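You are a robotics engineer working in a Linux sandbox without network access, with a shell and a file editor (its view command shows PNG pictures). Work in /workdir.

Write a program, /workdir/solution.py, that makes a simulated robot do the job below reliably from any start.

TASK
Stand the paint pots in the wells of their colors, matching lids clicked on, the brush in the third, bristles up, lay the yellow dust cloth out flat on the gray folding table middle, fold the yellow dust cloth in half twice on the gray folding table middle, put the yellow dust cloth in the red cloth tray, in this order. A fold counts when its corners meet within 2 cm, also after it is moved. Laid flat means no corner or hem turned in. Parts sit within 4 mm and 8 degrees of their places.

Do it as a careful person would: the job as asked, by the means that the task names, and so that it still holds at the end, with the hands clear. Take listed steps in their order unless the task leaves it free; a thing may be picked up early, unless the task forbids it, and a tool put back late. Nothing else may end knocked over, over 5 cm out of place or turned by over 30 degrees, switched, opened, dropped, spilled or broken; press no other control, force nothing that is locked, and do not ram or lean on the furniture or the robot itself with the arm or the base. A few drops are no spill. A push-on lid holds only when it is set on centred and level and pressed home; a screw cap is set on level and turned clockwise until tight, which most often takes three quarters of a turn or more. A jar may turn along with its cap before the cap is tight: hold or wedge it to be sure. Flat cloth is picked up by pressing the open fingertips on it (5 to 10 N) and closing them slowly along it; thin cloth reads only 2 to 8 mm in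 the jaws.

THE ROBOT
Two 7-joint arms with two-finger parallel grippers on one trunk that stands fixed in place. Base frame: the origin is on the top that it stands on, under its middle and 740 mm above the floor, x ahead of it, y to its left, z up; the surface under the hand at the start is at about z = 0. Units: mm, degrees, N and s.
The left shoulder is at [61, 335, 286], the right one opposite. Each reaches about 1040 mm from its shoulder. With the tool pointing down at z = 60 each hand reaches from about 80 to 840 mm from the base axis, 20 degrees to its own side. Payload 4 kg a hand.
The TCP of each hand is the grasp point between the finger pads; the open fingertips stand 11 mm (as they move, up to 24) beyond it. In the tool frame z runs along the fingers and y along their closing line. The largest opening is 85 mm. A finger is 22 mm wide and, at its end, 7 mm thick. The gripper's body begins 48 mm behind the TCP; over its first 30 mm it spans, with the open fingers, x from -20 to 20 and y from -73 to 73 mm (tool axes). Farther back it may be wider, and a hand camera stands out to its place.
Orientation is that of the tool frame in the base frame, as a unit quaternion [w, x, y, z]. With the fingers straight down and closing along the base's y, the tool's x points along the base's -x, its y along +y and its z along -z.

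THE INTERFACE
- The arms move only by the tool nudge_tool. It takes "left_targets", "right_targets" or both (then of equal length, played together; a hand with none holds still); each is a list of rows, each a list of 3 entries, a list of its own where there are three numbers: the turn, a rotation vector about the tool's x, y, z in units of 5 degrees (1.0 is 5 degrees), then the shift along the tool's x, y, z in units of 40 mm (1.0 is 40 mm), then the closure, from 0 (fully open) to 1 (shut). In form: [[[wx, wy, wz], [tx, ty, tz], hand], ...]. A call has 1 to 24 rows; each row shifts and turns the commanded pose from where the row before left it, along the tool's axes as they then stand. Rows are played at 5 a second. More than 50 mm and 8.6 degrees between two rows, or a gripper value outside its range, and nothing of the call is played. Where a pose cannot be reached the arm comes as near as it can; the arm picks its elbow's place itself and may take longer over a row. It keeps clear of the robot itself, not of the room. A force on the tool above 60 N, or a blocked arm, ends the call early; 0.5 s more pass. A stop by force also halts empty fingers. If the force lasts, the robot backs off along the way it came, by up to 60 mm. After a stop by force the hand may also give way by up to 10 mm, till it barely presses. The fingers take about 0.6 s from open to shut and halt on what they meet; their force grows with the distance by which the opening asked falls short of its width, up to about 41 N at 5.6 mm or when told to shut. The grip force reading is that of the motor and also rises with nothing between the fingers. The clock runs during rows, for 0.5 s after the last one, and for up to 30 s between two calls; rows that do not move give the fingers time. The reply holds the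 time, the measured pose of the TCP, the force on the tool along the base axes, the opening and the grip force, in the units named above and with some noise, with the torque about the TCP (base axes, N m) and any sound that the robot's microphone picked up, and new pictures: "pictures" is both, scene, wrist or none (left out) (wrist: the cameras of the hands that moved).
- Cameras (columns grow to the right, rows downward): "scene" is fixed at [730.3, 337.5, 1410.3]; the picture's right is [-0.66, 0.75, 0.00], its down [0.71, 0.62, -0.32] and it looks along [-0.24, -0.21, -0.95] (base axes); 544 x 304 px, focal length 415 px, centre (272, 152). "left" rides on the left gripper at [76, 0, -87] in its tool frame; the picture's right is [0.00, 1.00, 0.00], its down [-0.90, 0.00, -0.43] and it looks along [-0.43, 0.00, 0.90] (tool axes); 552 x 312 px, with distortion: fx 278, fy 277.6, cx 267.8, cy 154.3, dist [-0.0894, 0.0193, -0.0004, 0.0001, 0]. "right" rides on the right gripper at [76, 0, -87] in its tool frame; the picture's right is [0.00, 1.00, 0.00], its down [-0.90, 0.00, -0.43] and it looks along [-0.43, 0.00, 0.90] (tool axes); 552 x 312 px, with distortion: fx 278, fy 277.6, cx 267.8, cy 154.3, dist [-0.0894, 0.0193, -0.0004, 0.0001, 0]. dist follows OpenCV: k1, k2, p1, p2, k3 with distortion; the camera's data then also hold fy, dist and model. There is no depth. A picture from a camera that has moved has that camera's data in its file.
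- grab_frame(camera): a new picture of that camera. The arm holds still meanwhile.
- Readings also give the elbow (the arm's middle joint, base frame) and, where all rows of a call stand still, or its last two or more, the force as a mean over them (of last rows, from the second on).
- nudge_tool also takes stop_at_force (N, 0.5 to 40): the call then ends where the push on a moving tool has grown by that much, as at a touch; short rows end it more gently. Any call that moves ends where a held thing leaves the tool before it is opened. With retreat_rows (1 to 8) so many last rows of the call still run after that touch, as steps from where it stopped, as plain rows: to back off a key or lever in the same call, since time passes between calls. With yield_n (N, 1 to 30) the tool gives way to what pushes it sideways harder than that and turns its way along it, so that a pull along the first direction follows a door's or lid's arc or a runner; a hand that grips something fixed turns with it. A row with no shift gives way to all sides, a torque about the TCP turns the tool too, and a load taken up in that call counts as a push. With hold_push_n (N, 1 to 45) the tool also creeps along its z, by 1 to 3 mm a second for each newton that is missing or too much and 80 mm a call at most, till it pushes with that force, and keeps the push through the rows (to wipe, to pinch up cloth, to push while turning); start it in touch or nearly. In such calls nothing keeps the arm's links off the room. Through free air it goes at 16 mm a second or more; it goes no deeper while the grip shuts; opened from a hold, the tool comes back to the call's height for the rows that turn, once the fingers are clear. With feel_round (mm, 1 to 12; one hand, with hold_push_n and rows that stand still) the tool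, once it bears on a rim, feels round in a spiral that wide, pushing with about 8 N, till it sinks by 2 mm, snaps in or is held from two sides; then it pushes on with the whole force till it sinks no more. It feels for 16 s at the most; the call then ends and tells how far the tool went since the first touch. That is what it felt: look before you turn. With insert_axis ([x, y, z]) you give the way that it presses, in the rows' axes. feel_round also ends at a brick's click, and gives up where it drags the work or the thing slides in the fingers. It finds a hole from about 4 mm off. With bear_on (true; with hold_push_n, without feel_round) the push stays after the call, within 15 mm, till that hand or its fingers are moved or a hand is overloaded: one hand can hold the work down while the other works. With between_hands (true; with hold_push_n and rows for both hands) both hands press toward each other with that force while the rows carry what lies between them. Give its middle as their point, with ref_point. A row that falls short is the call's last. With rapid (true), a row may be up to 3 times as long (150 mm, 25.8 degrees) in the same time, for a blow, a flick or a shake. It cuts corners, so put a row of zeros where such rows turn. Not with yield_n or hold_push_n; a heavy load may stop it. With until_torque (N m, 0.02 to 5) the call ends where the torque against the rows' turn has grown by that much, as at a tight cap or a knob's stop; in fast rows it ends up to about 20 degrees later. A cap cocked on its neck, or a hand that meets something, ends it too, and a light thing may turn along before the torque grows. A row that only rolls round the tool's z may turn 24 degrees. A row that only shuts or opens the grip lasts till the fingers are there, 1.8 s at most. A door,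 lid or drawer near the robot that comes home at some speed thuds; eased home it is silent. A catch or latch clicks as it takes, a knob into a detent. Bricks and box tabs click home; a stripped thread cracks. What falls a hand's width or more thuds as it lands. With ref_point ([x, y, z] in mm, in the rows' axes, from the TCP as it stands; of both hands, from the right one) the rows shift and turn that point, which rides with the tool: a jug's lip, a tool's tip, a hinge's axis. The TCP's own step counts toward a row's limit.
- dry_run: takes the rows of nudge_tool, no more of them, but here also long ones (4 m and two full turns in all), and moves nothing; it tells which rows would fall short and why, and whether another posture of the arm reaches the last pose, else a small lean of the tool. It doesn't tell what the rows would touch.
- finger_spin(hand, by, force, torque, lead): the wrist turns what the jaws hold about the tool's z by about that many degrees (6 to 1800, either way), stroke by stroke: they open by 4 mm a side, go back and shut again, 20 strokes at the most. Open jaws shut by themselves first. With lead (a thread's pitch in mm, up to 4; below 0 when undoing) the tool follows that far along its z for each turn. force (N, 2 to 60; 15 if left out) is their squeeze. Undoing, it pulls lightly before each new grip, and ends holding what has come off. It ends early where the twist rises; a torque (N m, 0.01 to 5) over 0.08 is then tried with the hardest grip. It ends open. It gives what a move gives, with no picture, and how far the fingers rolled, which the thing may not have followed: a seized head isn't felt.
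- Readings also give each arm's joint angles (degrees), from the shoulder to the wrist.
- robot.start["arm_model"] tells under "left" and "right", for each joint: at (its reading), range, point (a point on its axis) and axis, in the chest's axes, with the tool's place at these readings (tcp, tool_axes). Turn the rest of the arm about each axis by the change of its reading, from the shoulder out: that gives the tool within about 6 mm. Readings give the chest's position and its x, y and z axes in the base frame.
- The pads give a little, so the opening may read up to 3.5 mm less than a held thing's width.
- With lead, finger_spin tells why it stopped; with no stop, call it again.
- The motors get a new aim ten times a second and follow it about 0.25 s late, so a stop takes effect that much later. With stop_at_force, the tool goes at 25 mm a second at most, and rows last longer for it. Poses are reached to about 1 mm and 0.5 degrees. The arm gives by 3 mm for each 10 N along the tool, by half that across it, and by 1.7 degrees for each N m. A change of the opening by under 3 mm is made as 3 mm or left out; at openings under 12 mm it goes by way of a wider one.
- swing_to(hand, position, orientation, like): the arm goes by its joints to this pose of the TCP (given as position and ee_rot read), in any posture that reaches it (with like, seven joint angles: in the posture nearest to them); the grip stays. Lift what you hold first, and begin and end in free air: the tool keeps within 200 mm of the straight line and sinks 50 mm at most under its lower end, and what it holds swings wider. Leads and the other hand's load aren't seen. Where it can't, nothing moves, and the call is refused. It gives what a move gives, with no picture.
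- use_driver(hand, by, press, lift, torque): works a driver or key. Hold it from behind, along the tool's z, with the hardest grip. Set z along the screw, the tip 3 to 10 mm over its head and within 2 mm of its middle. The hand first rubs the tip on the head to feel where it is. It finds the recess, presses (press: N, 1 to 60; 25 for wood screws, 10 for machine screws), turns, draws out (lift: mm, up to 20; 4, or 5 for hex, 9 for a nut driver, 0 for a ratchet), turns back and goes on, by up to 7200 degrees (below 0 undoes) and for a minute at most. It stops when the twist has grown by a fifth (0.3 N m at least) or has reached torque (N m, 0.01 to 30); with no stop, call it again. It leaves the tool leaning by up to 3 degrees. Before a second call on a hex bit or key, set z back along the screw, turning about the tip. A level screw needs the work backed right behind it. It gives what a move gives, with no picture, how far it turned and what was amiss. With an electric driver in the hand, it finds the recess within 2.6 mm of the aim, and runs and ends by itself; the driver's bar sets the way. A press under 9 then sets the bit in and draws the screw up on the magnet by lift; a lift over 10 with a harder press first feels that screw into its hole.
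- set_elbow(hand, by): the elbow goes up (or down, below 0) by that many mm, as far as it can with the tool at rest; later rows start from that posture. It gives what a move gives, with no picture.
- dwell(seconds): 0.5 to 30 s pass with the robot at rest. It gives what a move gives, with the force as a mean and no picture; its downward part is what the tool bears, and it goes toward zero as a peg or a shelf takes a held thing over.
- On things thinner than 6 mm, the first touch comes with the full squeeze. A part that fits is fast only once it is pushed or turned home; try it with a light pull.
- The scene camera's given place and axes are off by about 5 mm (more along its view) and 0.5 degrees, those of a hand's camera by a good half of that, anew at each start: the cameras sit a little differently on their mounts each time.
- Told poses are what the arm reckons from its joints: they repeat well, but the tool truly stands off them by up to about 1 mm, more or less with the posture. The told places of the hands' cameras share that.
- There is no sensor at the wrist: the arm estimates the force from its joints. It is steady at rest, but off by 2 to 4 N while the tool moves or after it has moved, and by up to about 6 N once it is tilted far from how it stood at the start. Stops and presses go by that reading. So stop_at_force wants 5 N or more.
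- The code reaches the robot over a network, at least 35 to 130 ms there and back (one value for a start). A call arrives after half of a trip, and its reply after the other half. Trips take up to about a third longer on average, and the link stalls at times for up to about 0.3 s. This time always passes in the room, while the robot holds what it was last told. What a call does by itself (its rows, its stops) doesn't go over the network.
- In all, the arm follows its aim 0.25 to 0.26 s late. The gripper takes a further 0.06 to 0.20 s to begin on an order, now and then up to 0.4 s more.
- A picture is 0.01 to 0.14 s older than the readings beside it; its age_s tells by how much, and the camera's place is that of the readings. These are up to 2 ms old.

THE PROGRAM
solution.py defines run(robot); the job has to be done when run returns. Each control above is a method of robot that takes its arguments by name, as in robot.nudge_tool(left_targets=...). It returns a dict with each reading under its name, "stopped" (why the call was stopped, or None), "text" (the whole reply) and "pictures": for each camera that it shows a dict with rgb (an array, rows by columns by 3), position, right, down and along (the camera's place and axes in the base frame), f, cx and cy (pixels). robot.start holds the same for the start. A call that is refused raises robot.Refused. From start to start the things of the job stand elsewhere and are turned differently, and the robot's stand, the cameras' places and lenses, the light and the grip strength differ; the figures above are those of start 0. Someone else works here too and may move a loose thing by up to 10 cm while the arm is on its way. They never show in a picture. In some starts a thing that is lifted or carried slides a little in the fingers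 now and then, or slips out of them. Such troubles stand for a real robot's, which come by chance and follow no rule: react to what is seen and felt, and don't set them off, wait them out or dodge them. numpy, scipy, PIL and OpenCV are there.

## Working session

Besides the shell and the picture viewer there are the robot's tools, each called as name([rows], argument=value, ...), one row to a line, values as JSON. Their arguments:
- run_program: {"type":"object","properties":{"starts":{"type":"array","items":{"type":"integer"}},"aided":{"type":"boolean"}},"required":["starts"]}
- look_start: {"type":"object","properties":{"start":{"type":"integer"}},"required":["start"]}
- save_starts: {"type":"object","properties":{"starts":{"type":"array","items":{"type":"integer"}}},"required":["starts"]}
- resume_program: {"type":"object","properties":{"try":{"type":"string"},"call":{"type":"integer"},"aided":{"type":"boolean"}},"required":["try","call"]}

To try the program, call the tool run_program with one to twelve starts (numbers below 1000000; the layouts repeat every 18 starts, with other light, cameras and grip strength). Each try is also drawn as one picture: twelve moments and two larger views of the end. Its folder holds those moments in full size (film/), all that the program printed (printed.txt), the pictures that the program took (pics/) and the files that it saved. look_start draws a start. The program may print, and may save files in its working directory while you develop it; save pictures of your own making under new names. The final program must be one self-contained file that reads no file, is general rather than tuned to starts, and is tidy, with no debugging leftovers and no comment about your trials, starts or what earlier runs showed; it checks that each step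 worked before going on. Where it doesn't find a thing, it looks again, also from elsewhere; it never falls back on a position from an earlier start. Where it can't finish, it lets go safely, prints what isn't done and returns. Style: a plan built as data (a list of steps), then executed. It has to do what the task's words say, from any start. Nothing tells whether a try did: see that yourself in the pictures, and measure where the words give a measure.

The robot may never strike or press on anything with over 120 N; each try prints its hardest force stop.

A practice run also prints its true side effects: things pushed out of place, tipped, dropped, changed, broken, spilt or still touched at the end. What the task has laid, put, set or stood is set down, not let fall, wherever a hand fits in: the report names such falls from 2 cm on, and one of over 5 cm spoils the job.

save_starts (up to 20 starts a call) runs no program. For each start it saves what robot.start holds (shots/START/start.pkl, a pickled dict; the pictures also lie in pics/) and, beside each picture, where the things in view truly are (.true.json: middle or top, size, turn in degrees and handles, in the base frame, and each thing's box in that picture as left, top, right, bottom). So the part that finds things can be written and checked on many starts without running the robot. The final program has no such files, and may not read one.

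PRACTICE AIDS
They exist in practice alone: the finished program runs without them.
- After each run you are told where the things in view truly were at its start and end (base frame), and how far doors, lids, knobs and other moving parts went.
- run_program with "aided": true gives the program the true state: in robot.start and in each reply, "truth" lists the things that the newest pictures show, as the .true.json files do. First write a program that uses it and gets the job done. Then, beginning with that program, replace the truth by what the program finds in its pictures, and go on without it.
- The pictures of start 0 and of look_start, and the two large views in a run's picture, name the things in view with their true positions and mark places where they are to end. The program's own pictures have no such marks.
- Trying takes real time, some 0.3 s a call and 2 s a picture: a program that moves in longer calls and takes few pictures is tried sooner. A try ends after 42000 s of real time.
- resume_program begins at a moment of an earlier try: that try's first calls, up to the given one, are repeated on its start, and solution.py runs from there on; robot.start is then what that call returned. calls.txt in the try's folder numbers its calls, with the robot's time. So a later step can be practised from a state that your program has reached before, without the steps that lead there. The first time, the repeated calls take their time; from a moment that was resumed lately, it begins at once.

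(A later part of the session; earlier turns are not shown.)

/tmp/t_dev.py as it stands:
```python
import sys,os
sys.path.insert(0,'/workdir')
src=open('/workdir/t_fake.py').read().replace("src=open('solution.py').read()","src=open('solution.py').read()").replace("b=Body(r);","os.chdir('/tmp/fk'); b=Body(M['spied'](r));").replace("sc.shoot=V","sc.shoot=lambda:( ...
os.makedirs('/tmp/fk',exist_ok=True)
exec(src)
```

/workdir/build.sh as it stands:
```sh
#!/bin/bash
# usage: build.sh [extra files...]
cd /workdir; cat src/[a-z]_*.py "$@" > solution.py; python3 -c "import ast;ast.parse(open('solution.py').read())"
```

```bash
cd /workdir && cat src/g_cloth.py
```

```text
# ---------------------------------------------------------------- handling the cloth
# Most moves with the cloth are of one kind: pinch it, let it hang, glide it onto the table and let go.
# Held by two corners it spreads out. Held by the ends of its middle line it falls in half, corner on corner.

MIDDLE_SIZE = 400.0
ROBOT_BLOCKS = [block((0, 0), (0, 0), 50, 60), block((0, 0), (42, 0), 32, 110),
                block((61, 335), (61, 335), 54, 300), block((61, -335), (61, -335), 54, 300)]


@dataclasses.dataclass
class Grip:
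    """A place to pinch: the fingers close along the heading, give or take the play in degrees."""
    xy: np.ndarray
    heading: float
    opening: float
    play: float = 0.0
    height: float = 2.0
    upright: float = 12.0       # the lean that costs one
    slant: float = None         # at a corner: from the heading to the line that halves the corner
    curled: bool = False        # at a corner: whether its tip is turned under


@dataclasses.dataclass
class Hold:
    """How the cloth hangs from its grips, and how it is to lie behind them when it has landed."""
    grips: list
    span: float                 # between the hands
    drop: float                 # from the fingertips down to the hem
    lead: float                 # of the cloth ahead of the hands
    width: float
    body: float = None          # held by an edge or a corner: the heading from there into the cloth
    lean: tuple = (0.0,)        # of the fingers, in the last keys
    strict: float = 12.0        # the miss of that lean that costs one
    rear: tuple = (0.0, 0.0)    # toward the side that had better trail, as long as the cost of its leading
    clockwise: float = 0.0      # the cost of each degree that the cloth is turned that way, which tends to skew it
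    bias: float = 0.0           # of the pinches, toward the side that will trail
    stray: float = 25.0         # the cost of landing wholly outside the table's middle
    nearest: float = 0.0        # the least x that is sought for the middle of the landed cloth
    then: object = None         # from a flight to the holds that may come next, the likeliest first
    after: object = None        # from a flight to the further cost of how it leaves the cloth
    EXACT = 0                   # in so many last keys the lean has to be the wished one

    @property
    def length(self):
        return self.drop + self.lead

    @property
    def glide(self):
        """Rows of distance ahead and height of the fingertips that lay the cloth out behind them, hem first."""
        drop = self.drop
        return np.array([(0, drop + 18), (70, drop - 22), (drop / 2 + 58, drop / 2), (drop + 14, 32), (drop + 36, 18)])


class Lay(Hold):
    """A hold by an edge. Its glide ends straight down, so that the held hem lands ahead, and with a stroke onward."""
    OVER, SLANT, BACK, PULL, LEAN, EXACT = 28.0, -4.0, 22.0, 2.8, 28.0, 2

    @property
    def length(self):
        return self.drop + self.lead + 20

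    @property
    def glide(self):
        drop, end = self.drop, self.drop + 32
        return np.vstack([super().glide[:3], (drop + 10, self.OVER + 16), (end, self.OVER),
                          (end + self.SLANT, 10), (end + self.SLANT, 5), (end + 35, 5)])


@dataclasses.dataclass
class Flight:
    """A planned move: each hand's grip and its keys from the pinch on, and how the cloth lands."""
    cost: float
    hold: Hold
    grips: dict
    keys: dict
    course: float
    ahead: np.ndarray           # at the pinch: toward the side of the cloth that will lead
    shape: np.ndarray           # the landed cloth's corners, the two by the hands first

    def part(self, first, last=None):
        return [keys[first:last] for keys in self.keys.values()]


class ClothHandler:
    """Plans and makes single moves with the cloth."""

    def __init__(self, scene):
        self.scene, self.body = scene, scene.body

    # ------------------------------------------------------------ planning

    @staticmethod
    def pinch_ways(hand, grip):
        """The ways down onto a grip, with their costs."""
        ways, costs = [], []
        for turn in (0.0, -grip.play, grip.play)[:3 if grip.play else 1]:
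            for yaw in hand.yaws(grip.xy, grip.heading + 90 + turn):
                for lean in (0, -4, 4, -10, 10, -20, 20):
                    low = tip_pose(grip.xy + heading(yaw) * lean * 0.4, grip.height + abs(lean) * 0.17, yaw,
                                   heading(yaw) * lean, grip.opening)
                    ways.append([moved(low, dz=SAFE_HEIGHT), moved(low, dz=40), low])
                    costs.append((turn / 15) ** 2 + (lean / grip.upright) ** 2)
        return np.array(ways), np.array(costs)

    def pinches(self, grips, keep=3):
        """The cheapest ways to take the grips, no two alike in their wrists' turns: (cost, {hand: (grip, pose)})."""
        body, found = self.body, []
        for hands in itertools.permutations(body.hands):
            options = [self.pinch_ways(hand, grip) for hand, grip in zip(hands, grips)]
            options += [(np.array([[body.rest_pose(hands[1])] * 3]), 0.0)] * (2 - len(grips))
            trials = [Rehearsal(hand, ways, body.blocks(), steps=1) for hand, (ways, _) in zip(hands, options)]
            costs = [trial.cost + extra for trial, (_, extra) in zip(trials, options)]
            picks = np.array(list(itertools.product(*[np.argsort(cost)[:10] for cost in costs])))
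            gaps = gap_between(trials[0].balls[picks[:, 0]], COARSE_RADII, trials[1].balls[picks[:, 1]], COARSE_RADII)
            total = sum(cost[pick] for cost, pick in zip(costs, picks.T)) + 2 * tightest(gaps, 10, 45)
            seen = []
            for i in np.argsort(total):
                lows = np.array([trial.ways[pick, -1] for trial, pick in zip(trials, picks[i])])
                if total[i] < FORBIDDEN and all(abs(lows[:, 3] - other).max() > 90 for other in seen):
                    seen.append(lows[:, 3])
                    found.append((float(total[i]), dict(zip(hands, zip(grips, lows)))))
        return sorted(found, key=lambda option: option[0])[:keep]

    def ease(self, grips):
        """The cost of taking these grips."""
        return min([FORBIDDEN] + [cost for cost, _ in self.pinches(grips, 1)])

    def outside(self, corners):
        """The share of a rectangle that lies outside the table's middle."""
        u, v = (share.reshape(-1, 1) for share in np.meshgrid(*[np.linspace(0.03, 0.97, 12)] * 2))
        points = corners[..., :1, :] + u * (corners[..., 1:2, :] - corners[..., :1, :]) \
            + v * (corners[..., 3:, :] - corners[..., :1, :])
        return np.clip((abs(points - self.scene.middle).max(-1) - MIDDLE_SIZE / 2) / 24 + 0.5, 0, 1).mean(-1)

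    def room(self, points):
        """How far these places on the table are from the robot and from all that stands there."""
        tray = self.scene.tray
        beside = (abs(spun(points - tray.xy, -tray.yaw)) - (tray.LENGTH / 2, tray.WIDTH / 2)).max(-1)
        return np.minimum(plan_gap(points, np.array(ROBOT_BLOCKS + self.body.things())).min(-1), beside)

    def landings(self, hold):
        """Places to land the cloth on: rows of cost, the hands' last x and y, and their course; and the cloth's corners."""
        shifts = np.array([(x, y) for x in range(-40, 161, 20) for y in range(-120, 121, 30)], float)
        centres = np.maximum(self.scene.middle, (hold.nearest, -math.inf)) + shifts
        along, aside = np.linspace(20 - hold.glide[-1, 0], hold.lead + 6, 21), np.linspace(-0.5, 0.5, 17) * hold.width
        swept = np.array([*itertools.product(along, aside[::8]), *itertools.product(along[::10], aside)])
        rows, corners = [], []
        for course in range(-180, 180, 15):
            ends = centres + heading(course) * (hold.length / 2 - hold.lead)
            shapes = centres[:, None] + rectangle((0, 0), course, hold.length, hold.width)
            cost = hold.stray * self.outside(shapes) + (shifts ** 2).sum(1) / 130 ** 2 \
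                + 2 * squeeze(self.room(ends[:, None] + spun(swept, course)).min(1), 4, 25)
            best = np.argsort(cost)[[0, 1, 2, 4, 7, 11, 17, 25]]
            rows.append(np.c_[cost[best], ends[best], np.full(len(best), course)]), corners.append(shapes[best])
        rows, corners = np.vstack(rows), np.vstack(corners)
        return rows[rows[:, 0] < FORBIDDEN], corners[rows[:, 0] < FORBIDDEN]

    @staticmethod
    def ways(hold, taken, ends, courses):
        """For each landing, each hand's keys from the pinch to the end of the glide, and how far the cloth turns."""
        glide, places = hold.glide, np.array([grip.xy for grip, _ in taken.values()])
        centre = places.mean(0)
        line = bearing(places[0] - places[-1]) if len(places) == 2 else hold.body + 90
        if hold.body is None:
            turns = wrap(courses - line - 90, 180)
        else:
            ahead = line + 90 + 180 * (abs(wrap(line + 90 - hold.body)) < 90)
            turns = wrap(courses - ahead)
        onward = np.array([heading(course) for course in courses])
        shares = np.r_[0, 0, 0, 0.33, 0.67, [1] * (1 + len(glide))]
        spans = np.r_[0, min(hold.span, apart(places[0], places[-1])), [hold.span] * (len(shares) - 2)]
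        ways = {}
        for (hand, (grip, low)), side in zip(taken.items(), (1, -1) if len(places) == 2 else (0,)):
            half = np.array([[heading(line + turn * share) * side for share in shares] for turn in turns])
            keys = np.zeros(half.shape[:2] + (7,))
            keys[:, :, :2] = centre + (ends - onward * glide[-1, 0] - centre)[:, None] * shares[:, None] + half * spans[:, None] / 2
            keys[:, 6:, :2] += onward[:, None] * glide[:, :1]
            keys[:, 0, :2] = grip.xy
            keys[:, :, 2] = np.r_[max(min(110.0, hold.drop / 2), tip_of(low)[2]), [hold.drop + 45] * 5, glide[:, 1]]
            twist = 0.0
            if grip.slant is not None:
                twist = wrap(bearing(-heading(line) * side - heading(ahead)) - grip.heading - grip.slant)
            keys[:, :, 3] = low[3] + turns[:, None] * shares + twist * np.r_[0, 0.5, 0.5, [1] * (3 + len(glide))]
            ways[hand] = keys
        wishes = onward[:, None] * np.r_[[0] * (len(shares) - len(hold.lean)), hold.lean][:, None]
        leans = easy_leans({hand: keys[:, :, :3].reshape(-1, 3) for hand, keys in ways.items()}, wishes.reshape(-1, 2))
        for hand, (grip, low) in taken.items():
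            keys = ways[hand]
            misses, last = leans[hand].reshape(wishes.shape) - wishes, len(shares) - hold.EXACT
            misses[:, last:] *= np.maximum(0, 1 - 6 / (np.linalg.norm(misses[:, last:], axis=2, keepdims=True) + 1e-9))
            keys[:, :, 4:6] = wishes + misses
            keys[:, 0, 4:6] = (keys[:, 0, 4:6] + low[4:6]) / 2
            ways[hand] = np.concatenate([np.tile(low, (len(turns), 1, 1)), by_tips(keys)], 1)
            ways[hand][:, :2, :2] -= hold.bias * np.array([[heading(angle)] for angle in courses - turns])
        return ways, turns

    def flights(self, hold, pinches=None):
        """The flights that can be made with a hold, the easiest first."""
        pinches = pinches or self.pinches(hold.grips)
        rows, shapes = self.landings(hold) if pinches else ((), ())
        flights = []
        for cost, taken in pinches if len(rows) else ():
            ways, turns = self.ways(hold, taken, rows[:, 1:3], rows[:, 3])
            ahead = np.array([heading(angle) for angle in rows[:, 3] - turns])
            total = cost + rows[:, 0] + (turns / 120) ** 2 + np.maximum(0, ahead @ hold.rear) - hold.clockwise * np.minimum(0, turns)
            easy, onward = np.ones(len(rows), bool), np.array([heading(course) for course in rows[:, 3]])
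            for hand, keys in ways.items():
                leans = (keys[:, -len(hold.lean):, 4:6] * onward[:, None]).sum(2)
                total += (((leans - hold.lean) / hold.strict) ** 2).mean(1)
                if hold.EXACT:
                    total += 1.5 * np.maximum(leans[:, -1], 0) + np.linalg.norm(keys[:, -1, 4:6], axis=1) / 3
                azimuth = np.degrees(np.arctan2(*(keys[:, :, 1::-1] - hand.model.shoulder[1::-1]).transpose(2, 0, 1)))
                easy &= abs(keys[:, :, 3] - azimuth).max(1) < 185
            ranks = ((rows[:, 3] == rows[:, 3:]) & (total < total[:, None])).sum(1)
            picks = np.flatnonzero(easy)[np.argsort((total + 0.8 * ranks)[easy])[:52]]
            strains = self.body.rate({hand: keys[picks] for hand, keys in ways.items()}) if len(picks) else ()
            flights += [(Flight(total[i] + strain, hold, {hand: grip for hand, (grip, _) in taken.items()},
                                {hand: keys[i] for hand, keys in ways.items()}, rows[i, 3], ahead[i], shapes[i]), strain)
                        for i, strain in zip(picks, strains)]
        flights.sort(key=lambda pair: pair[0].cost)
        for flight, strain in flights[:3] if flights and flights[0][0].cost >= FORBIDDEN else ():
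            eased, flight.keys = self.body.polish(flight.keys, np.r_[[0.02] * (len(hold.glide) + 5), 0.1, 0.3])
            flight.cost += eased - strain
        return sorted((flight for flight, _ in flights if flight.cost < FORBIDDEN), key=lambda flight: flight.cost)

    def plan(self, hold):
        """The best flight for a hold, with a view to the move that is to follow it; or None."""
        tried = []
        for flight in self.flights(hold):
            if flight.cost >= min([FORBIDDEN] + [other.cost - 0.3 for other in tried]) or len(tried) == 16:
                break
            if all(abs(flight.shape - other.shape).max() > 45 for other in tried):
                flight.cost += hold.after(flight) if hold.after else 0
                if hold.then:
                    flight.cost += min(FORBIDDEN / 2, max(self.ease(following.grips) for following in hold.then(flight)))
                tried.append(flight)
        tried.sort(key=lambda flight: flight.cost)
        best = None
        for flight in tried[:5]:
            if best and best.cost < flight.cost + 1.5:
                break
            if hold.then and flight.cost < FORBIDDEN / 2:
                following = self.flights(hold.then(flight)[0])
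                flight.cost += min(following[0].cost, FORBIDDEN / 4) * 0.7 if following else FORBIDDEN / 2
            best = flight if not best or flight.cost < best.cost else best
        return best

    # ------------------------------------------------------------ moving

    def press(self, lows, force):
        """Sets the fingertips on the cloth at these poses; a hand with none keeps out of the way."""
        body = self.body
        body.travel({hand: moved(lows[hand], dz=SAFE_HEIGHT) if hand in lows else body.rest_pose(hand) for hand in body.hands})
        body.play_out(Path(*lows).to(*[moved(low, dz=14) for low in lows.values()]))
        for hand in lows:
            hand.aim = moved(hand.pose, opening=hand.aim[6])
        body.play_out(Path(*lows).to(*[moved(low, dz=1) for low in lows.values()], rows=2))
        self.bear_down(list(lows), force)

    def bear_down(self, hands, force):
        self.body.play(Path(*hands).to(*[hand.braced(force) for hand in hands], rows=3).wait(1), hold_push_n=force)

    def slide_jaws(self, hands, openings, force, stroke=(0.0, 0.0)):
        """Opens or closes the fingers step by step while their tips stay pressed on the cloth.

        The tips reach out as they close, and the hand makes room for that a row late, so that the push never drops."""
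        path, step = Path(*hands), np.array(stroke) / len(openings)
        rises = 0.6 * np.diff(tip_reach(np.r_[hands[0].aim[6], openings]))
        for opening, rise in zip(openings, rises if rises.sum() < 0 else np.r_[0.3, rises]):
            path.to(*[moved(p, step, rise, opening) for p in path.ends()])
        self.body.play(path.wait(2) if step.any() else path, hold_push_n=force)

    def rise_to(self, hands, height, speed):
        self.body.play_out(Path(*hands).to(*[moved(hand.aim, dz=height - tip_of(hand.aim)[2]) for hand in hands], speed=speed))

    def pinch(self, flight, force):
        """Pinches the cloth up and lifts it a little; gives the thickness in each of the hold's grips."""
        hands, opening = list(flight.keys), flight.hold.grips[0].opening
        self.press({hand: keys[0] for hand, keys in flight.keys.items()}, force)
        self.slide_jaws(hands, [*np.linspace(opening, 14, max(2, round(opening / 16)))[1:], 0.0], force)
        self.rise_to(hands, 26, 60)
        return np.array([hand.opening for hand in hands])

    def put_back(self, flight, opening):
        """Undoes a pinch: the fingers draw the cloth flat again as they open."""
        hands = list(flight.keys)
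        self.rise_to(hands, 4, 60)
        self.bear_down(hands, 7)
        self.slide_jaws(hands, np.linspace(14, opening, round(opening / 14)), 7)
        self.rise_to(hands, 35, 90)

    def hang(self, flight):
        """Lifts the pinched cloth and draws the hands apart, a hem till it is taut. The rest of the flight keeps that span."""
        hands, wide = list(flight.keys), [keys[3] for keys in flight.keys.values()]
        by_hem = isinstance(flight.hold, Lay)
        slack = max(-8.0 * by_hem, flight.hold.span - apart(flight.hold.grips[0].xy, flight.hold.grips[-1].xy))
        line = unit((tip_of(wide[0]) - tip_of(wide[-1]))[:2])

        def widened(by):
            return [moved(p, side * line * by / 2) for p, side in zip(wide, (1, -1))]

        def tension():
            return float((hands[-1].force - hands[0].force)[:2] @ line / 2)

        self.body.play_out(Path(*hands).through(flight.part(1, 2), 130).through(flight.part(2, 3), 190).wait(1))
        if len(hands) < 2:
            return
        gain, idle = -min(slack, 16) * by_hem, None
        if slack + gain > 8 and self.body.play(Path(*hands).to(*widened(gain), speed=14), stop_at_force=12):
            gain = apart(*[tip_of(hand.pose) for hand in hands]) - flight.hold.span - 8
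        for gain in np.arange(gain, min(gain + 37, 25), 4) if by_hem else ():
            self.body.play_out(Path(*hands).to(*widened(gain)).wait(3))
            idle = np.clip(tension(), 0, 4) if idle is None else idle
            if tension() - idle > Lay.PULL:
                break
        self.change_span(flight, gain)

    def change_span(self, flight, gain):
        """Fits the rest of a flight to the span that the cloth has allowed. With a much shorter one it is planned anew."""
        first, second = flight.part(3)
        lines = (first - second)[:, :2] / np.linalg.norm((first - second)[:, :2], axis=1, keepdims=True)
        first[:, :2] += lines * gain / 2
        second[:, :2] -= lines * gain / 2
        if gain < -14:
            taken = {hand: (flight.grips[hand], keys[0]) for hand, keys in flight.keys.items()}
            others = self.flights(dataclasses.replace(flight.hold, span=flight.hold.span + gain), [(0.0, taken)])
            if not others:
                raise Trouble("the cloth is held too short to be laid out")
            flight.keys, flight.course, flight.shape = others[0].keys, others[0].course, others[0].shape

    def glide(self, flight):
        """Lets the pinched cloth hang, and lays it out behind the hands."""
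        hands = list(flight.keys)
        self.hang(flight)
        self.body.raise_elbows(hands, 15)
        self.body.play_out(Path(*hands).through(flight.part(3, 8), 190).wait(4))
        self.body.raise_elbows(hands, 12)
        path = Path(*hands).through(flight.part(8, 10), 150)
        if any(hand.joints[1] < 0 for hand in hands):   # the upper arm passes the upright, where its elbow may stray
            self.body.play_out(path)
            self.body.raise_elbows(hands, 22)
            path = Path(*hands)
        self.body.play_out(path.through(flight.part(10, 12), 90))

    def let_go(self, flight):
        """Lets go of a crease and draws the fingers off it."""
        path = Path(*flight.keys).grip(36, 2).wait(1)
        self.body.play_out(path.to(*[moved(p, heading(flight.course) * 40, 30) for p in path.ends()], speed=80).up(70))

    def set_down(self, flight):
        """Lands the held hem. The fingers open, pressed on it, as they stroke onward, and so draw the pinches flat.

        A curled tip is first wiped open on the table. Where the arms have no room for all this, the hem is just let go."""
        body, hands, onward = self.body, list(flight.keys), heading(flight.course)
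        path, stroke = Path(*hands), onward * np.diff(flight.hold.glide[-2:, 0])
        if any(grip.curled for grip in flight.grips.values()):
            path.to(*[moved(keys[-3], -onward * Lay.BACK, -1) for keys in flight.keys.values()], speed=60)
        landed = [moved(keys[-2], dz=np.linalg.norm(keys[-2, 4:6]) * 0.17) for keys in flight.keys.values()]
        path.through(flight.part(-3, -2), 60).to(*landed, speed=60)
        if body.make_room({hand: np.vstack([rows, moved(rows[-1], stroke)]) for hand, rows in path.rows.items()}):
            body.play_out(path.wait(1))
            if body.make_room({hand: np.array([hand.aim, moved(hand.aim, stroke)]) for hand in hands}):
                self.bear_down(hands, 9)
                self.slide_jaws(hands, np.linspace(12, 44, 5), 9, stroke)
                body.play_out(Path(*hands).up(30, speed=90).up(70))
                return
        body.play_out(Path(*hands).grip(44, 3).up(100))

    def pat(self, spots, outward, height=2.0, sweep=0.0):
        """Presses the cloth flat with the shut fingertips, spot after spot. They sweep outward so far before they press."""
        body, options = self.body, []
        for hand in body.hands:
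            ways, costs = [], []
            for yaw, lean, aside in itertools.product(hand.yaws(spots[0], bearing(outward) + 90), (0, -10, 10, -20, 20), (0, -5, 5)):
                lows = [tip_pose(spot, height + abs(aside) * 0.19, yaw, outward * lean + across(outward) * aside)
                        for spot in (spots[0], spots[-1])]
                first = moved(lows[0], -outward * sweep)
                ways.append([moved(first, dz=SAFE_HEIGHT), first, *lows, moved(lows[1], dz=SAFE_HEIGHT)])
                costs.append((lean / 14) ** 2 + (aside / 4) ** 2 + abs(yaw - hand.aim[3]) / 180)
            costs = body.rate({hand: np.array(ways)}) + costs
            options.append((costs.min() + (hand is body.right), hand, ways[np.argmin(costs)]))
        cost, hand, way = min(options, key=lambda option: option[0])
        if cost >= FORBIDDEN:
            for part in np.array_split(spots, 2) if len(spots) > 2 else ():
                self.pat(part, outward, height, sweep)
            return
        body.travel({other: way[0] if other is hand else body.rest_pose(other) for other in body.hands})
        path = Path(hand)
        for low in np.linspace(way[2], way[3], len(spots)):
            first = moved(low, -outward * sweep)
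            body.play_out(path.to(moved(first, dz=26)).through([[moved(first, dz=3), moved(low, dz=3)]], 60))
            body.play(Path(hand).wait(5), hold_push_n=14)
            path = Path(hand).to(moved(low, dz=26))
        body.play_out(path.up(100))

    def drag(self, corners, goal):
        """Slides a folded cloth, with the open fingertips pressed on its middle, till its corners lie at the goal."""
        hand, start, end = self.body.left, corners.mean(0), goal.mean(0)
        diagonal = bearing(corners[3] - corners[1])
        shares, ways, costs = np.linspace(0, 1, 7), [], []
        least = wrap(bearing(goal[3] - goal[1]) - diagonal)
        for bow, late, yaw, lean, whole in itertools.product((0, 0.12, -0.1, -0.2), (0.0, 0.35), hand.yaws(start, diagonal, 45),
                                                             (0, -8, 8, -16, 16), (least, least + 360)[:1 + (least < -90)]):
            places = start + np.outer(shares, end - start) + np.outer(np.sin(np.pi * shares ** 0.7), across(end - start) * bow)
            turns = whole * np.clip((shares - late) / 0.6, 0, 1)
            room = self.room(np.array([place + spun(corners - start, turn) for place, turn in zip(places, turns)]))
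            ways.append([pose(place, 7 + abs(lean) * 0.17, yaw + turn, heading(yaw + turn) * lean, 80) for place, turn in zip(places, turns)])
            costs.append(abs(bow) * 8 + abs(lean) / 4 + late + abs(whole) / 90 + abs(wrap(yaw - diagonal - 90, 180)) / 20
                         + 3 * np.minimum(squeeze(room[1:].min(), 0, 30), 20))
        ways = by_tips(ways)
        costs = self.body.rate({hand: ways}) + costs
        if costs.min() >= FORBIDDEN:
            raise Trouble("no way to slide the cloth")
        way = ways[np.argmin(costs)]
        self.press({hand: way[0]}, 9)
        self.body.play(Path(hand).through([way[1:] + np.eye(7)[2] * (hand.aim[2] - way[0, 2])], 90).wait(1), hold_push_n=9)
        self.body.play_out(Path(hand).up(30, speed=80).up(70))
```

```bash
cd /workdir && cat src/h_work.py | head -420
```

```text
# ---------------------------------------------------------------- the steps with the cloth
# A folded cloth's outline is kept in one order. Folded once: an open corner, the two ends of the crease, the other open
# corner. Folded twice: the second crease's open end, the cloth's centre, the first crease's ends, the corners that meet.

HALF, QUARTER = np.array([276.0, 167.0]), np.array([168.0, 139.0])


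def ordered(quad, like):
    """The corners of a four-sided figure in the order of those of a like one."""
    orders = [np.roll(quad[::step], shift, 0) for step in (1, -1) for shift in range(4)]
    return min(orders, key=lambda order: ((order - order.mean(0) - like + like.mean(0)) ** 2).sum())


class ClothWork:
    """Spreading, folding and stowing the cloth; each step ends with a look at what it has done."""
    SECOND_INSETS, SECOND_FORCE, SECOND_BIAS = ((30, 14), (36, 14), (36, 14)), 14, 3.5
    SECOND_LEAN = (-12, -24, -34, -38, -38, -38, -38)
    OVERHANG, FACE_LEAN, TRAY_LEAN = 34.0, 70.0, 25.0

    def __init__(self, scene):
        self.scene, self.body, self.handler = scene, scene.body, ClothHandler(scene)
        self.near = None
        self.folds, self.corners, self.floor = 0, None, 0.0     # how often it is folded, and where it lies so
        self.laid, self.first_fold = None, None                 # the flight that last laid it out, and the next one
        self.shunned = []                                       # grips that have not served: place, radius, what is left of their promise
        self.awkward = []                                       # where it has lain flat but could not be folded
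        self.landings = []                                      # where it has been laid in this round
        self.rounds, self.misses, self.creased = 0, 0, False
        self.random = np.random.default_rng(0)

    @property
    def leeway(self):
        """A factor on the limits of the checks: where many rounds have failed, the camera may be measuring a little off."""
        return 1 + 0.04 * np.clip(self.rounds - 5, 0, 7)

    def see(self, height, corners=None, z=2.0):
        """The cloth from above, whole if it can be had; it is sought all over the table if need be."""
        body, scene, yaw = self.body, self.scene, 0.0
        if corners is not None:
            self.near, yaw = corners.mean(0), np.clip(wrap(box_round(corners)[1] + 90, 180), -60, 60)
        if rows_between(body.right.aim, body.rest_pose(body.right)) > 0.5:
            body.travel({body.right: body.rest_pose(body.right)})
        spots, sheet = [spot[0] for spot in SURVEY + FURTHER], None
        for attempt in range(len(spots)):
            view = scene.look(self.near, height, yaw, ahead=0.17 * height)
            try:
                sheet = Sheet(view, self.near, z=z)
            except Trouble:
                self.near, height = np.array(spots[attempt], float), 500
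                continue
            self.near = sheet.centre
            if sheet.whole or attempt >= 3:
                return sheet
            height, yaw = min(height + 50, 560), (yaw, 30, -30)[attempt]
        raise Trouble("the cloth was not found")

    # ------------------------------------------------------------ spreading

    @staticmethod
    def corner_grip(corner, side, opening=40, inset=12):
        """The pinch near a corner that closes along its first or its second side."""
        along, turn = corner.sides[side], (1, -1)[side]
        angle = np.clip((corner.sides[1] - corner.sides[0]) % 360, 30, 90)
        depth = 30 + 12 / math.tan(math.radians(angle))
        return Grip(corner.xy + heading(along) * depth + heading(along + 90 * turn) * inset, along, opening, 15,
                    slant=45 * turn, curled=corner.curled)

    def edge_hold(self, grips, span, body):
        """The hold by two points of the cloth's edge. The wider they are apart, the less hangs below them."""
        length = min(np.prod(CLOTH) / (span + 29), CLOTH[0] + 10)
        return Lay(grips, span, length - 49, 30, max(span + 27, CLOTH[1] - 30), body, nearest=230,
                   lean=(Lay.LEAN / 2, Lay.LEAN, Lay.LEAN, Lay.LEAN, -2.5, -2.5), strict=6,
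                   then=lambda flight: [self.first_hold(flight.shape, flight)], after=self.staleness)

    def staleness(self, flight):
        """The cost of laying the cloth where it could not be folded, or just as it has been laid in vain."""
        awkward = sum(abs(ordered(quad, flight.shape) - flight.shape).max() < 50 for quad in self.awkward)
        repeats = sum(abs(shape - flight.shape).max() < 50 for shape in self.landings)
        return 15 * awkward + 5 * max(0, repeats - 1)

    def corner_holds(self, sheet, luck):
        """Ways to hang the cloth by a hem or by one corner, each with its promise, the most promising first."""
        holds, curled = [], sheet.curled_hems(self.laid.shape[:2] if self.laid else ())
        hems = curled + [(worth * (0.15 if curled else 1), *hem) for worth, *hem in sheet.hems()]
        for (worth, a, b, length), sides in itertools.product(hems, ((1, 0), (0, 0), (1, 1))):
            grips, askew = [self.corner_grip(a, sides[0]), self.corner_grip(b, sides[1])], sides != (1, 0)
            holds.append((worth * 0.45 ** askew, self.edge_hold(grips, length - 29 - 18 * askew, bearing(b.xy - a.xy) + 90)))
        for corner, side in itertools.product(sheet.corners()[:6], (0, 1)):
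            grip = self.corner_grip(corner, side)
            holds.append((0.005 + 0.03 * corner.trust,
                          Lay([grip], 0, math.hypot(*CLOTH) - 45, 30, 200, grip.heading + grip.slant, stray=3, nearest=280)))
        holds = [(worth * self.random.uniform(luck, 1) * math.prod(
            left for grip in hold.grips for xy, radius, left in self.shunned if apart(grip.xy, xy) < radius), hold) for worth, hold in holds]
        return sorted(holds, key=lambda pair: -pair[0])

    def spread(self, sheet, luck):
        """Lifts the cloth and lays it down anew; gives its corners as they are meant to lie, or None."""
        handler, least, flight = self.handler, math.inf, None
        for worth, hold in self.corner_holds(sheet, luck):
            doubt = -25 * math.log(worth + 1e-9)
            if doubt + 8 > least:
                break
            option = handler.plan(hold)
            if option and doubt + option.cost < least:
                least, flight = doubt + option.cost, option
        if not flight:
            raise Trouble("no corner of the cloth can be reached")
        return self.lay(flight, 9)

    def lay(self, flight, force, thickest=math.inf):
        """Makes a flight that lays the cloth out. A hem that has been held twice running had better trail the next time."""
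        grips, held = list(flight.grips.values()), self.handler.pinch(flight, force)
        missed = (held < 1.6) | (held > thickest)
        if missed.any():
            self.shunned += [(grip.xy, 15, 0.25) for grip, miss in zip(grips, missed) if miss]
            return self.handler.put_back(flight, grips[0].opening + 2)
        again = self.laid and all(min(apart(grip.xy, corner) for corner in self.laid.shape[:2]) < 70 for grip in grips)
        self.folds, self.floor, self.laid = 0, 0.0, flight
        self.handler.glide(flight)
        self.landings.append(flight.shape)
        self.handler.set_down(flight)
        self.shunned = [(corner, 70, 0.5) for corner in flight.shape[:2] if again]
        return flight.shape

    def unfold(self, sheet, attempt):
        """Opens a fold that is not true. A small, light pinch takes the top layer alone."""
        corners, opening, force = ordered(sheet.quad(), self.corners), 36 + 2 * attempt, 7 + attempt
        if self.folds == 1 and attempt < 2:
            corners = corners[::int(np.sign(-cv2.contourArea(np.float32(corners), True)))]
            a, b, inward = corners[0], corners[3], bearing(corners[1] + corners[2] - corners[0] - corners[3])
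            grips = [self.corner_grip(Corner(a + heading(inward) * 3, (inward - 90, inward)), 1, opening, 16),
                     self.corner_grip(Corner(b + heading(inward) * 3, (inward, inward + 90)), 0, opening, 16)]
            flight = self.handler.plan(self.edge_hold(grips, CLOTH[1] - 37, inward))
            if flight and flight.cost < 35:
                return self.lay(flight, force, 3.6)
        if self.folds == 1:
            place, inward = corners[[0, 3]].mean(0), unit(corners[1] - corners[0])
        else:
            place, inward = corners[0] + unit(corners[3] - corners[0]) * (70 if self.floor else 45), unit(corners[1] - corners[0])
        grip = Grip(place + inward * ((31, 46, 38)[attempt % 3] + 8 * self.floor), bearing(inward), opening, height=2 + self.floor, slant=0.0)
        flight = self.handler.plan(Lay([grip], 0, 340, 40, 200, grip.heading, stray=3, nearest=280))
        return flight and self.lay(flight, force)

    def smooth_corners(self, sheet, limit):
        """Presses down the corners that stand up or have just been uncurled; tells whether there were any.

        A tip that lies turned under is not pressed, for that would set its crease."""
        corners, flaws, flight = sheet.quad(), sheet.strays()[1], self.laid
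        wiped = [keys[-1] for hand, keys in flight.keys.items() if flight.grips[hand].curled] if flight else []
        due = [(corner, flaw) for corner, flaw in zip(corners, flaws) if flaw >= limit or any(apart(corner, p) < 70 for p in wiped)]
        if any(10.5 < flaw < 16 for flaw in flaws):
            return False
        for corner, flaw in due:
            outward, inset = unit(corner - corners.mean(0)), np.clip(flaw, 13, 20)
            self.handler.pat([corner - outward * inset], outward, sweep=max(28, 2 * flaw + 16 - inset))
        return bool(due)

    def lay_flat(self):
        scene, shape = self.scene, self.corners if self.folds else None
        scene.heap, self.shunned, self.landings, self.rounds = [], [], [], self.rounds + 1
        self.near = scene.middle + (40, -30) if self.near is None else self.near
        scene.tray.find(scene.look(scene.tray.xy, 400, -20, ahead=60))
        for attempt in range(14):
            sheet = self.see(480, shape, 2 + self.floor)
            limits = np.add((18, 12, 8, 6) if self.creased else (7.5, 10, 7.5, 5.8), np.clip(attempt - 5, 0, 3) * 0.7)
            placed = self.handler.outside(sheet.quad()) < 0.3
            if placed and sheet.fits(CLOTH, *limits[:3] + 1.5, 33) and self.smooth_corners(sheet, limits[3]):
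                sheet = self.see(480, sheet.quad())
            if placed and sheet.fits(CLOTH, *limits):
                self.first_fold = self.handler.plan(self.first_hold(sheet.quad(), self.laid))
                if self.first_fold and self.first_fold.cost < FORBIDDEN / 2:
                    return
                self.awkward.append(sheet.quad())
            if self.folds and sheet.folded and attempt < 4:
                shape = self.unfold(sheet, attempt)
            else:
                shape = self.spread(sheet, 1.0 if attempt < 2 else 0.4)
        raise Trouble("the cloth does not come to lie flat")

    # ------------------------------------------------------------ folding

    @staticmethod
    def middle_hold(a, b, length, insets, opening, **how):
        """The hold by the two ends of a line across the middle of a cloth of this length."""
        line = unit(b - a)
        grips = [Grip(xy, bearing(line) + 90, opening, upright=7) for xy in (a + line * insets[0], b - line * insets[1])]
        return Hold(grips, apart(a, b) - sum(insets) - 2, (length - opening) / 2, opening / 2 - 4, apart(a, b), **how)

    def first_hold(self, corners, laid):
        """The hold by the middles of the long sides. The hem that the cloth was laid out by had better come underneath."""
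        def second_holds(flight):
            half = flight.shape[[3, 0, 1, 2]]
            return [self.second_hold(spun(half - half.mean(0), turn) + half.mean(0) - (abs(turn) * 1.5, 0)) for turn in (0, -5, 5)]

        corners = np.roll(corners, -int(apart(corners[1], corners[2]) > apart(corners[0], corners[1])), 0)
        inset = (14, 17, 12)[self.misses % 3]
        return self.middle_hold(corners[:2].mean(0), corners[2:].mean(0), CLOTH[0], (inset, inset), 46.0, lean=(-15, -34, -38),
                                bias=1.0, clockwise=0.12, rear=-5 * heading(laid.course) if laid else np.zeros(2), then=second_holds)

    def second_hold(self, half):
        """The hold by the middles of the open side and of the crease.

        The half that leads comes underneath and falls a little short. The bias makes up for that, and so does the way
        in which a top layer comes to lie: slightly to the left of the lower one."""
        def turn_to_edge(flight):
            corners = self.landed_quarter(flight)
            return (wrap(120 - bearing(corners[3] - corners[1])) / 110) ** 2

        a, b = half[[0, 3]].mean(0), half[1:3].mean(0)
        return self.middle_hold(a, b, CLOTH[1], self.SECOND_INSETS[self.rounds % 3], FULL_OPEN, lean=self.SECOND_LEAN,
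                                bias=self.SECOND_BIAS, rear=-5 * across(unit(b - a)), after=turn_to_edge)

    @staticmethod
    def landed_quarter(flight):
        open_end = flight.part(-1)[0][0]
        first = apart(open_end, flight.shape[0]) < apart(open_end, flight.shape[1])
        return flight.shape[[0, 1, 2, 3] if first else [1, 0, 3, 2]]

    def wings(self, flight):
        """What each hand's camera sees of the pinched cloth: for the leading and the trailing side, how far it reaches."""
        return np.array([wings(self.scene.shoot(hand), hand, flight.ahead) for hand in flight.keys])

    def fold_once(self):
        flight = self.first_fold
        held, reaches = self.handler.pinch(flight, 9), self.wings(flight)[:, :, 1]
        if held.min() < 1.9 or np.any(abs(reaches[:, 0] - reaches[:, 1]) > 16):
            self.misses += 1
            self.handler.put_back(flight, 80)
            raise Trouble("the middles of the cloth's sides could not be taken")
        self.handler.glide(flight)
        self.handler.let_go(flight)
        self.check_half(flight.shape[[3, 0, 1, 2]], 4.0)

    def check_half(self, corners, slack=0.0):
        """Looks at the cloth that is folded once: a layer that stands out makes it too long, or spoils its outline."""
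        sheet = self.see(360, corners)
        self.folds, self.corners = 1, ordered(sheet.quad(), corners)
        first, _, second, open_side = side_lengths(self.corners)
        slack += 4 * (self.leeway - 1)
        if abs(open_side - HALF[0]) > 4.3 + slack or abs(first - second) > 4.5 + slack \
                or not sheet.fits(HALF, 12, 12, 3.4 + slack / 2, 6 + slack):
            raise Trouble("the first fold is not true")

    def press_crease(self):
        a, b = self.corners[1:3]
        line, outward = unit(b - a), unit(a + b - self.corners[0] - self.corners[3])
        self.handler.pat(np.linspace(a + line * 13, b - line * 13, round(apart(a, b) / 28)) - outward * 7, outward)
        self.creased = True
        self.check_half(self.corners)

    def fold_again(self):
        """Both layers are held if the pinch at the open side is thick and neither layer stays behind on the table."""
        flight = self.handler.plan(self.second_hold(self.corners))
        if not flight:
            raise Trouble("no way to fold the cloth again")
        held, reaches = self.handler.pinch(flight, self.SECOND_FORCE), self.wings(flight)
        mostly, most = reaches[:, :, 0], reaches[:, :, 1]
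        uneven = np.any(abs(np.diff(mostly) + 1) > 13) or np.any(most - mostly > 11)
        if uneven or np.any(held < (3.7, 2.6)) or held.max() > 9.5:
            self.handler.put_back(flight, FULL_OPEN)
            raise Trouble("both layers of the cloth could not be taken")
        self.handler.glide(flight)
        self.handler.let_go(flight)
        if not self.lies_folded(self.landed_quarter(flight), 10, 8, 6, 9.5):
            raise Trouble("the second fold is not true")

    def lies_folded(self, corners, *limits):
        """Looks at the cloth that is folded twice."""
        sheet = self.see(260, corners, 3 + self.floor)
        self.folds, self.corners = 2, ordered(sheet.quad(), corners)
        return sheet.fits(QUARTER, *np.multiply(limits, self.leeway))

    # ------------------------------------------------------------ into the tray

    def slide_to_edge(self):
        """Slides the folded cloth till the corners that meet stand out over the table's left edge."""
        edge, shape = self.scene.middle[1] + HALF_TABLE[1], self.corners - self.corners[3]
        shape = spun(shape, 120 - bearing(-shape[1]))
        for short in (14, 0, 0, 0):
            goal = shape + (400, edge + self.OVERHANG - short)
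            self.handler.drag(self.corners, goal)
            quad = ordered(self.see(260, goal, 3).quad(), goal)
            self.corners = spun(shape - shape[1], bearing(quad[0] - quad[1] + quad[3] - quad[2])
                                - bearing(shape[0] - shape[1] + shape[3] - shape[2])) + quad[1]
            if abs(self.corners[3, 1] - edge - self.OVERHANG) < 4:
                return
        raise Trouble("the cloth did not come to the table's edge")

    def tray_flight(self):
        """The hand's keys from the grip on the corners that meet, over the table and down into the tray."""
        tray, corners, hand = self.scene.tray, self.corners, self.body.left
        outward = unit(corners[3] - corners[1])
        facing, edge = bearing(outward), self.scene.middle[1] + HALF_TABLE[1]
        grip = corners[3] - outward * (corners[3, 1] - edge - 11 * abs(outward[0]) - 4) / outward[1]
        drop, slant = apart(grip, corners[1]), wrap(facing - bearing(corners[3] - corners[2]))
        ways, costs = [], []
        for turn, side, hanging, landing in itertools.product(range(4), (-90, 90), (20, 32, 44), (self.TRAY_LEAN, 16)):
            yaw = tray.yaw + 90 * turn
            course = facing + wrap(yaw + slant - facing)
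            ahead, slack = heading(course), (np.roll(tray.INSIDE, turn) - QUARTER) / 2
            end = tray.xy + ahead * (drop - math.hypot(*QUARTER) / 2) \
                - spun((slack - np.minimum(20, slack)) * np.sign(heading(slant)), yaw)
            rise = ((0, 4, self.FACE_LEAN), (5, 50, self.FACE_LEAN - 15), (50, 160, 40), (110, drop + 125, 20))
            glide = ((drop + 26, drop + 125, hanging), (drop + 26, drop + 50, hanging), (drop - 6, drop + 2, hanging),
                     (drop / 2 - 16, drop / 2 + 4, (hanging + landing) / 2), (18, 38, landing), (0, 12, landing))
            ways.append([tip_pose(grip - outward * back, z, facing + side, -outward * lean) for back, z, lean in rise]
                        + [tip_pose(end - ahead * back, z, course + side, -ahead * lean) for back, z, lean in glide])
            costs.append(abs(hanging - 30) / 20 + (self.TRAY_LEAN - landing) / 2 + turn % 2)
        costs = self.body.rate({hand: np.array(ways)}) + costs
        if costs.min() >= FORBIDDEN:
            raise Trouble("no way into the tray")
        return np.array(ways[np.argmin(costs)]), outward

    def stow(self):
        body, hand, tray = self.body, self.body.left, self.scene.tray
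        tray.find(self.scene.look(tray.xy, 400, -20, ahead=60))
        self.slide_to_edge()
        keys, outward = self.tray_flight()
        beside = moved(keys[0], outward * 55, opening=70)
        body.travel({hand: moved(beside, dz=135)})
        body.play_out(Path(hand).to(beside).to(moved(keys[0], opening=70), speed=70).wait(1))
        body.play_out(Path(hand).grip(14, 4).grip(0).wait(2))
        if hand.opening < 3.3:
            body.play_out(Path(hand).grip(70, 3).to(beside, speed=70).up(135))
            raise Trouble("the fingers did not take all four layers")
        body.play_out(Path(hand).through([keys[1:3]], 110).through([keys[3:5]], 190).through([keys[5:6]], 120).wait(5))
        body.play_out(Path(hand).through([keys[6:8]], 130).through([keys[8:]], 80).wait(1))
        axes, loose = axes_of(hand.aim), moved(hand.aim, opening=32)
        loose[:3] += axes[:, 1] * np.sign(axes[2, 1]) * 14
        body.play_out(Path(hand).to(loose, rows=3).wait(2))
        body.play_out(Path(hand).to(loose - np.r_[axes[:, 2] * 45, np.zeros(4)], speed=70).up(90))
        self.floor, turn = tray.FLOOR, bearing(tip_of(keys[-1])[:2] - tip_of(keys[5])[:2]) - bearing(outward)
        if not self.lies_folded(spun(self.corners - self.corners.mean(0), turn) + tray.xy, 12, 12, 8, 16):
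            raise Trouble("the cloth does not lie folded in the tray")
```

```bash
cd /workdir && cat src/h_work.py | tail -n +421; cat src/i_main.py
```

```text
# ---------------------------------------------------------------- the job

PATIENCE = 3300.0               # s after which a step that has failed is not tried again


@dataclasses.dataclass
class Step:
    """A step of the job. Where it fails, the job goes back to the step that is named; with none, it ends there."""
    words: str
    action: object
    back_to: str = None


def make_plan(scene):
    parts, cloth = PartHandler(scene), ClothWork(scene)
    flat = "lay the cloth out flat"
    return [Step("find the things", scene.survey, "find the things"),
            *[Step(words, functools.partial(parts.fit_in, name)) for words, name in (
                ("stand the cream pot in its well", "cream pot"), ("stand the green pot in its well", "green pot"),
                ("click the cream lid on", "cream lid"), ("click the green lid on", "green lid"),
                ("stand the brush in the third well", "brush"))],
            Step(flat, cloth.lay_flat, flat),
            Step("fold the cloth in half", cloth.fold_once, flat),
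            Step("press the crease", cloth.press_crease, flat),
            Step("fold the cloth in half again", cloth.fold_again, flat),
            Step("put the cloth in the tray", cloth.stow, flat)]


def clear_away(body):
    """Lowers whatever the hands still hold, lets go and takes them up out of the way."""
    holding = [hand for hand in body.hands if hand.aim[6] < 5 and hand.opening > 0.8]
    with contextlib.suppress(Trouble, body.robot.Refused):
        if holding:
            height = min(tip_of(hand.aim)[2] for hand in holding)
            body.play(Path(*holding).up(min(-1, 20 - height), speed=25), stop_at_force=8)
    for hand in body.hands:
        with contextlib.suppress(Trouble, body.robot.Refused):
            if hand.aim[6] < 40 or tip_of(hand.aim)[2] < SAFE_HEIGHT:
                body.play(Path(hand).grip(max(44, hand.aim[6]), 3).up(max(1, SAFE_HEIGHT - tip_of(hand.aim)[2])))


def execute(plan, body, repeats=40):
    """Goes through the plan; gives the steps that are not done."""
    index = 0
    while index < len(plan):
        step = plan[index]
        try:
            step.action()
            index += 1
        except (Trouble, body.robot.Refused) as trouble:
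            print(f"{step.words}: {trouble}")
            clear_away(body)
            if not step.back_to or not repeats or body.reply["clock"] > PATIENCE:
                break
            index, repeats = [other.words for other in plan].index(step.back_to), repeats - 1
    return plan[index:]


def run(robot):
    body = Body(robot)
    undone = execute(make_plan(Scene(body)), body)
    clear_away(body)
    print("not done: " + "; ".join(step.words for step in undone) if undone else "all done")
```

```bash
cd /workdir && cat src/x13.py src/dev2.py && ./build.sh src/dev.py src/x13.py src/dev2.py && timeout 500 python3 /tmp/t_dev.py 4 2>&1 | tail -30; cat t_o.py | head -40
```

```text
LIST = []
CAP = 1200
def vary(V):
    pass
class Cap(BaseException): pass
_run, _take = run, Body.take
def _capped(self, reply):
    r = _take(self, reply)
    if reply['clock'] > CAP: raise Cap()
    return r
Body.take = _capped
LAY = {}
def cloth_line(tag):
    c = SHOTS[-1]['truth'].get('yellow dust cloth')
    if not c: return f'{tag} no truth'
    C = np.array(c['own_corners']); d = lambda i, j: int(round(np.linalg.norm(C[i] - C[j])))
    D = {f'{i}{j}': d(i, j) for i, j in ((0, 3), (1, 2), (0, 1), (2, 3), (0, 2), (1, 3))}
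    if max(D.values()) < 90:
        ds = f'SPREAD {max(D.values())}'
        if len(LAY.get('order', ())) == 4:
            R = C[LAY['order']]; C = R; ds += f" T{LAY['top']}"
            if 'frame' in LAY: X = ((R[:, :2] - R[1, :2]) @ LAY['frame']).round().astype(int); ds += f' OB,IT,OT-IB {X[[0, 2, 3]].tolist()}'.replace(', ', ',')
    else: ds = ' '.join(f'{k}:{v}' for k, v in D.items() if (v < 70 or min(D.values()) >= 70) and (c['lies_open'] < .8 or k not in ('02', '13')))
    return f"{tag} n{len(SHOTS) - 1} open {c['lies_open']} top {c['top_z']:.0f} z {str(C[:, 2].astype(int).tolist()).replace(' ', '')} {ds}"
def watch(cls, name, shoot=None, show=None, before=None):
    f = getattr(cls, name)
    def g(self, *a, **k):
        if before: before(self, *a)
        r = f(self, *a, **k)
        cams = shoot(self, *a) if shoot else ()
        for cam in cams:
            self.body.robot.tag = name; self.body.robot.grab_frame(camera=cam)
        log('EV', round(self.body.reply['clock']), name, show(self, r, *a) if show else '', cloth_line('|') if cams or name == 'see' else '')
        return r
    setattr(cls, name, g)
def _sheet(self, s, *a):
    size = CLOTH if s.area > 60000 or a[0] > 400 else HALF if s.area > 34000 else QUARTER; l = s.flaws(size).round().astype(int); q = s.quad(); L = side_lengths(q).round().astype(int).tolist()
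    return f"{'' if s.whole else 'PART '}{L} w{s.flaws(size)[2]:.1f} c{s.flaws(size)[3]:.1f}".replace(', ', ',')
def _at(grips):
    c = last('yellow dust cloth'); C = np.array(c['own_corners'])[:, :2] if c else np.zeros((4, 2))
    return ' '.join(f'{np.argmin(d)}@{d.min():.0f}' for g in grips for d in [np.linalg.norm(C - g.xy, axis=1)])
def _before(self, fl, force, *more):
    h = fl.hold; c = last('yellow dust cloth'); LAY['at'] = _at(h.grips) if isinstance(h, Lay) else ''
    if not isinstance(h, Lay) and c:
        C = np.array(c['own_corners'])[:, :2]; k = fl.part(0)[0]; u = heading(fl.course - (k[6, 3] - k[0, 3])); back = [i for i in range(4) if (C[i] - C.mean(0)) @ u < 0]
        if force < 12: LAY['top'] = back
        else:
            top = LAY['top']; LAY['order'] = [i for t, b in ((1, 0), (0, 0), (0, 1), (1, 1)) for i in range(4) if (i in top) == t and (i in back) == b]
            u = heading(fl.course); toward = unit(tip_of(fl.part(0)[1][-1])[:2] - tip_of(k[-1])[:2]); LAY['frame'] = np.c_[u, toward]
_both = lambda s, fl, *a: [h.side for h in fl.keys]
_open = lambda s, r, fl, *a: str([h.opening for h in fl.keys])
watch(ClothWork, 'see', show=_sheet)
watch(ClothHandler, 'pinch', lambda s, fl, f: _both(s, fl) if isinstance(fl.hold, Lay) else (), before=_before, show=lambda s, r, fl, f: f'{"" if isinstance(fl.hold, Lay) else "F1 " if f < 12 else "F2 "}{r} {"".join(h.side[0] for h in fl.keys)} o{fl.hold.grips[0].opening:.0f} {LAY["at"]} span {fl.hold.span:.0f} cost {fl.cost:.0f} at {fl.shape.mean(0).round().astype(int)} c{fl.course:.0f}')
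watch(ClothWork, 'wings', show=lambda s, r, fl: str(r.round().tolist()).replace('.0', '').replace(' ', '') + cloth_line(' |'))
watch(ClothHandler, 'glide', lambda s, fl: _both(s, fl)[:1], show=_open)
watch(ClothHandler, 'put_back')
watch(ClothHandler, 'change_span', show=lambda s, r, fl, g: f'taut {fl.hold.span + g:.0f} gain {g:.0f}')
watch(ClothWork, 'smooth_corners')
watch(ClothHandler, 'drag', before=lambda *a: LAY.pop('frame', 0))
_out = Body.play_out
def _outed(self, path):
    r = _out(self, path); who = _who(2)
    if who.startswith('stow') and tip_of(path.ends()[0])[2] < 60:
        for h in path.hands: self.robot.tag = 'in ' + who.split('<')[0]; self.robot.grab_frame(camera=h.side)
        log('EV', who.split('<')[0], [h.opening for h in path.hands], 'LEFT' if r else '', cloth_line('|'))
    elif r: log('EV left the tool', who)
    return r
Body.play_out = _outed
_execute = execute
def execute(plan, body):
    undone = _execute(plan, body)
    while not undone:
        log('EV', round(body.reply['clock']), 'ALL DONE', cloth_line('|')); _print('ALL DONE at', body.reply['clock'])
        if body.reply['clock'] > CAP - 200: break
        undone = _execute(plan[6:], body)
    return undone
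def run(robot):
    vary(LIST.index(START) if START in LIST else 0)
    try: _run(spied(robot))
    except Cap: log('EV CAP'); _print('CAP')
    except Exception: log('CRASH', traceback.format_exc()); _print('CRASH')
4  [200 150] 310 s | 2c s191 2@34 3@72: 12 at [250 120] c-45 o0.06 6s | 2c s243: 17 at [290  90] c90 o0.18 12s | fold: 20 at [220 150] c-30 o0.00 9s | fold: 4 at [240  90] c45 o0.00 5s | SWING | tray:2 | SWING
"""t_o.py RUN cols res start:n,n -> ortho views"""
import sys
from lib import *
run,cols,res=sys.argv[1],int(sys.argv[2]),float(sys.argv[3]); ims=[]
for a in sys.argv[4:]:
    s,ns=a.split(':'); S=load(run,s)
    for n in ns.split(','):
        sh=S[int(n)]; v=seen(sh); C=np.array(sh['truth']['yellow dust cloth']['own_corners']); z=Sheet(v,C.mean(0)[:2]); z.view=v
        ims.append(sheet_img(z,f'{s}:{n}',half=float(__import__("os").environ.get('H',235)),res=res,C=C)[0])
mont(ims,'v/a.png',cols)
```

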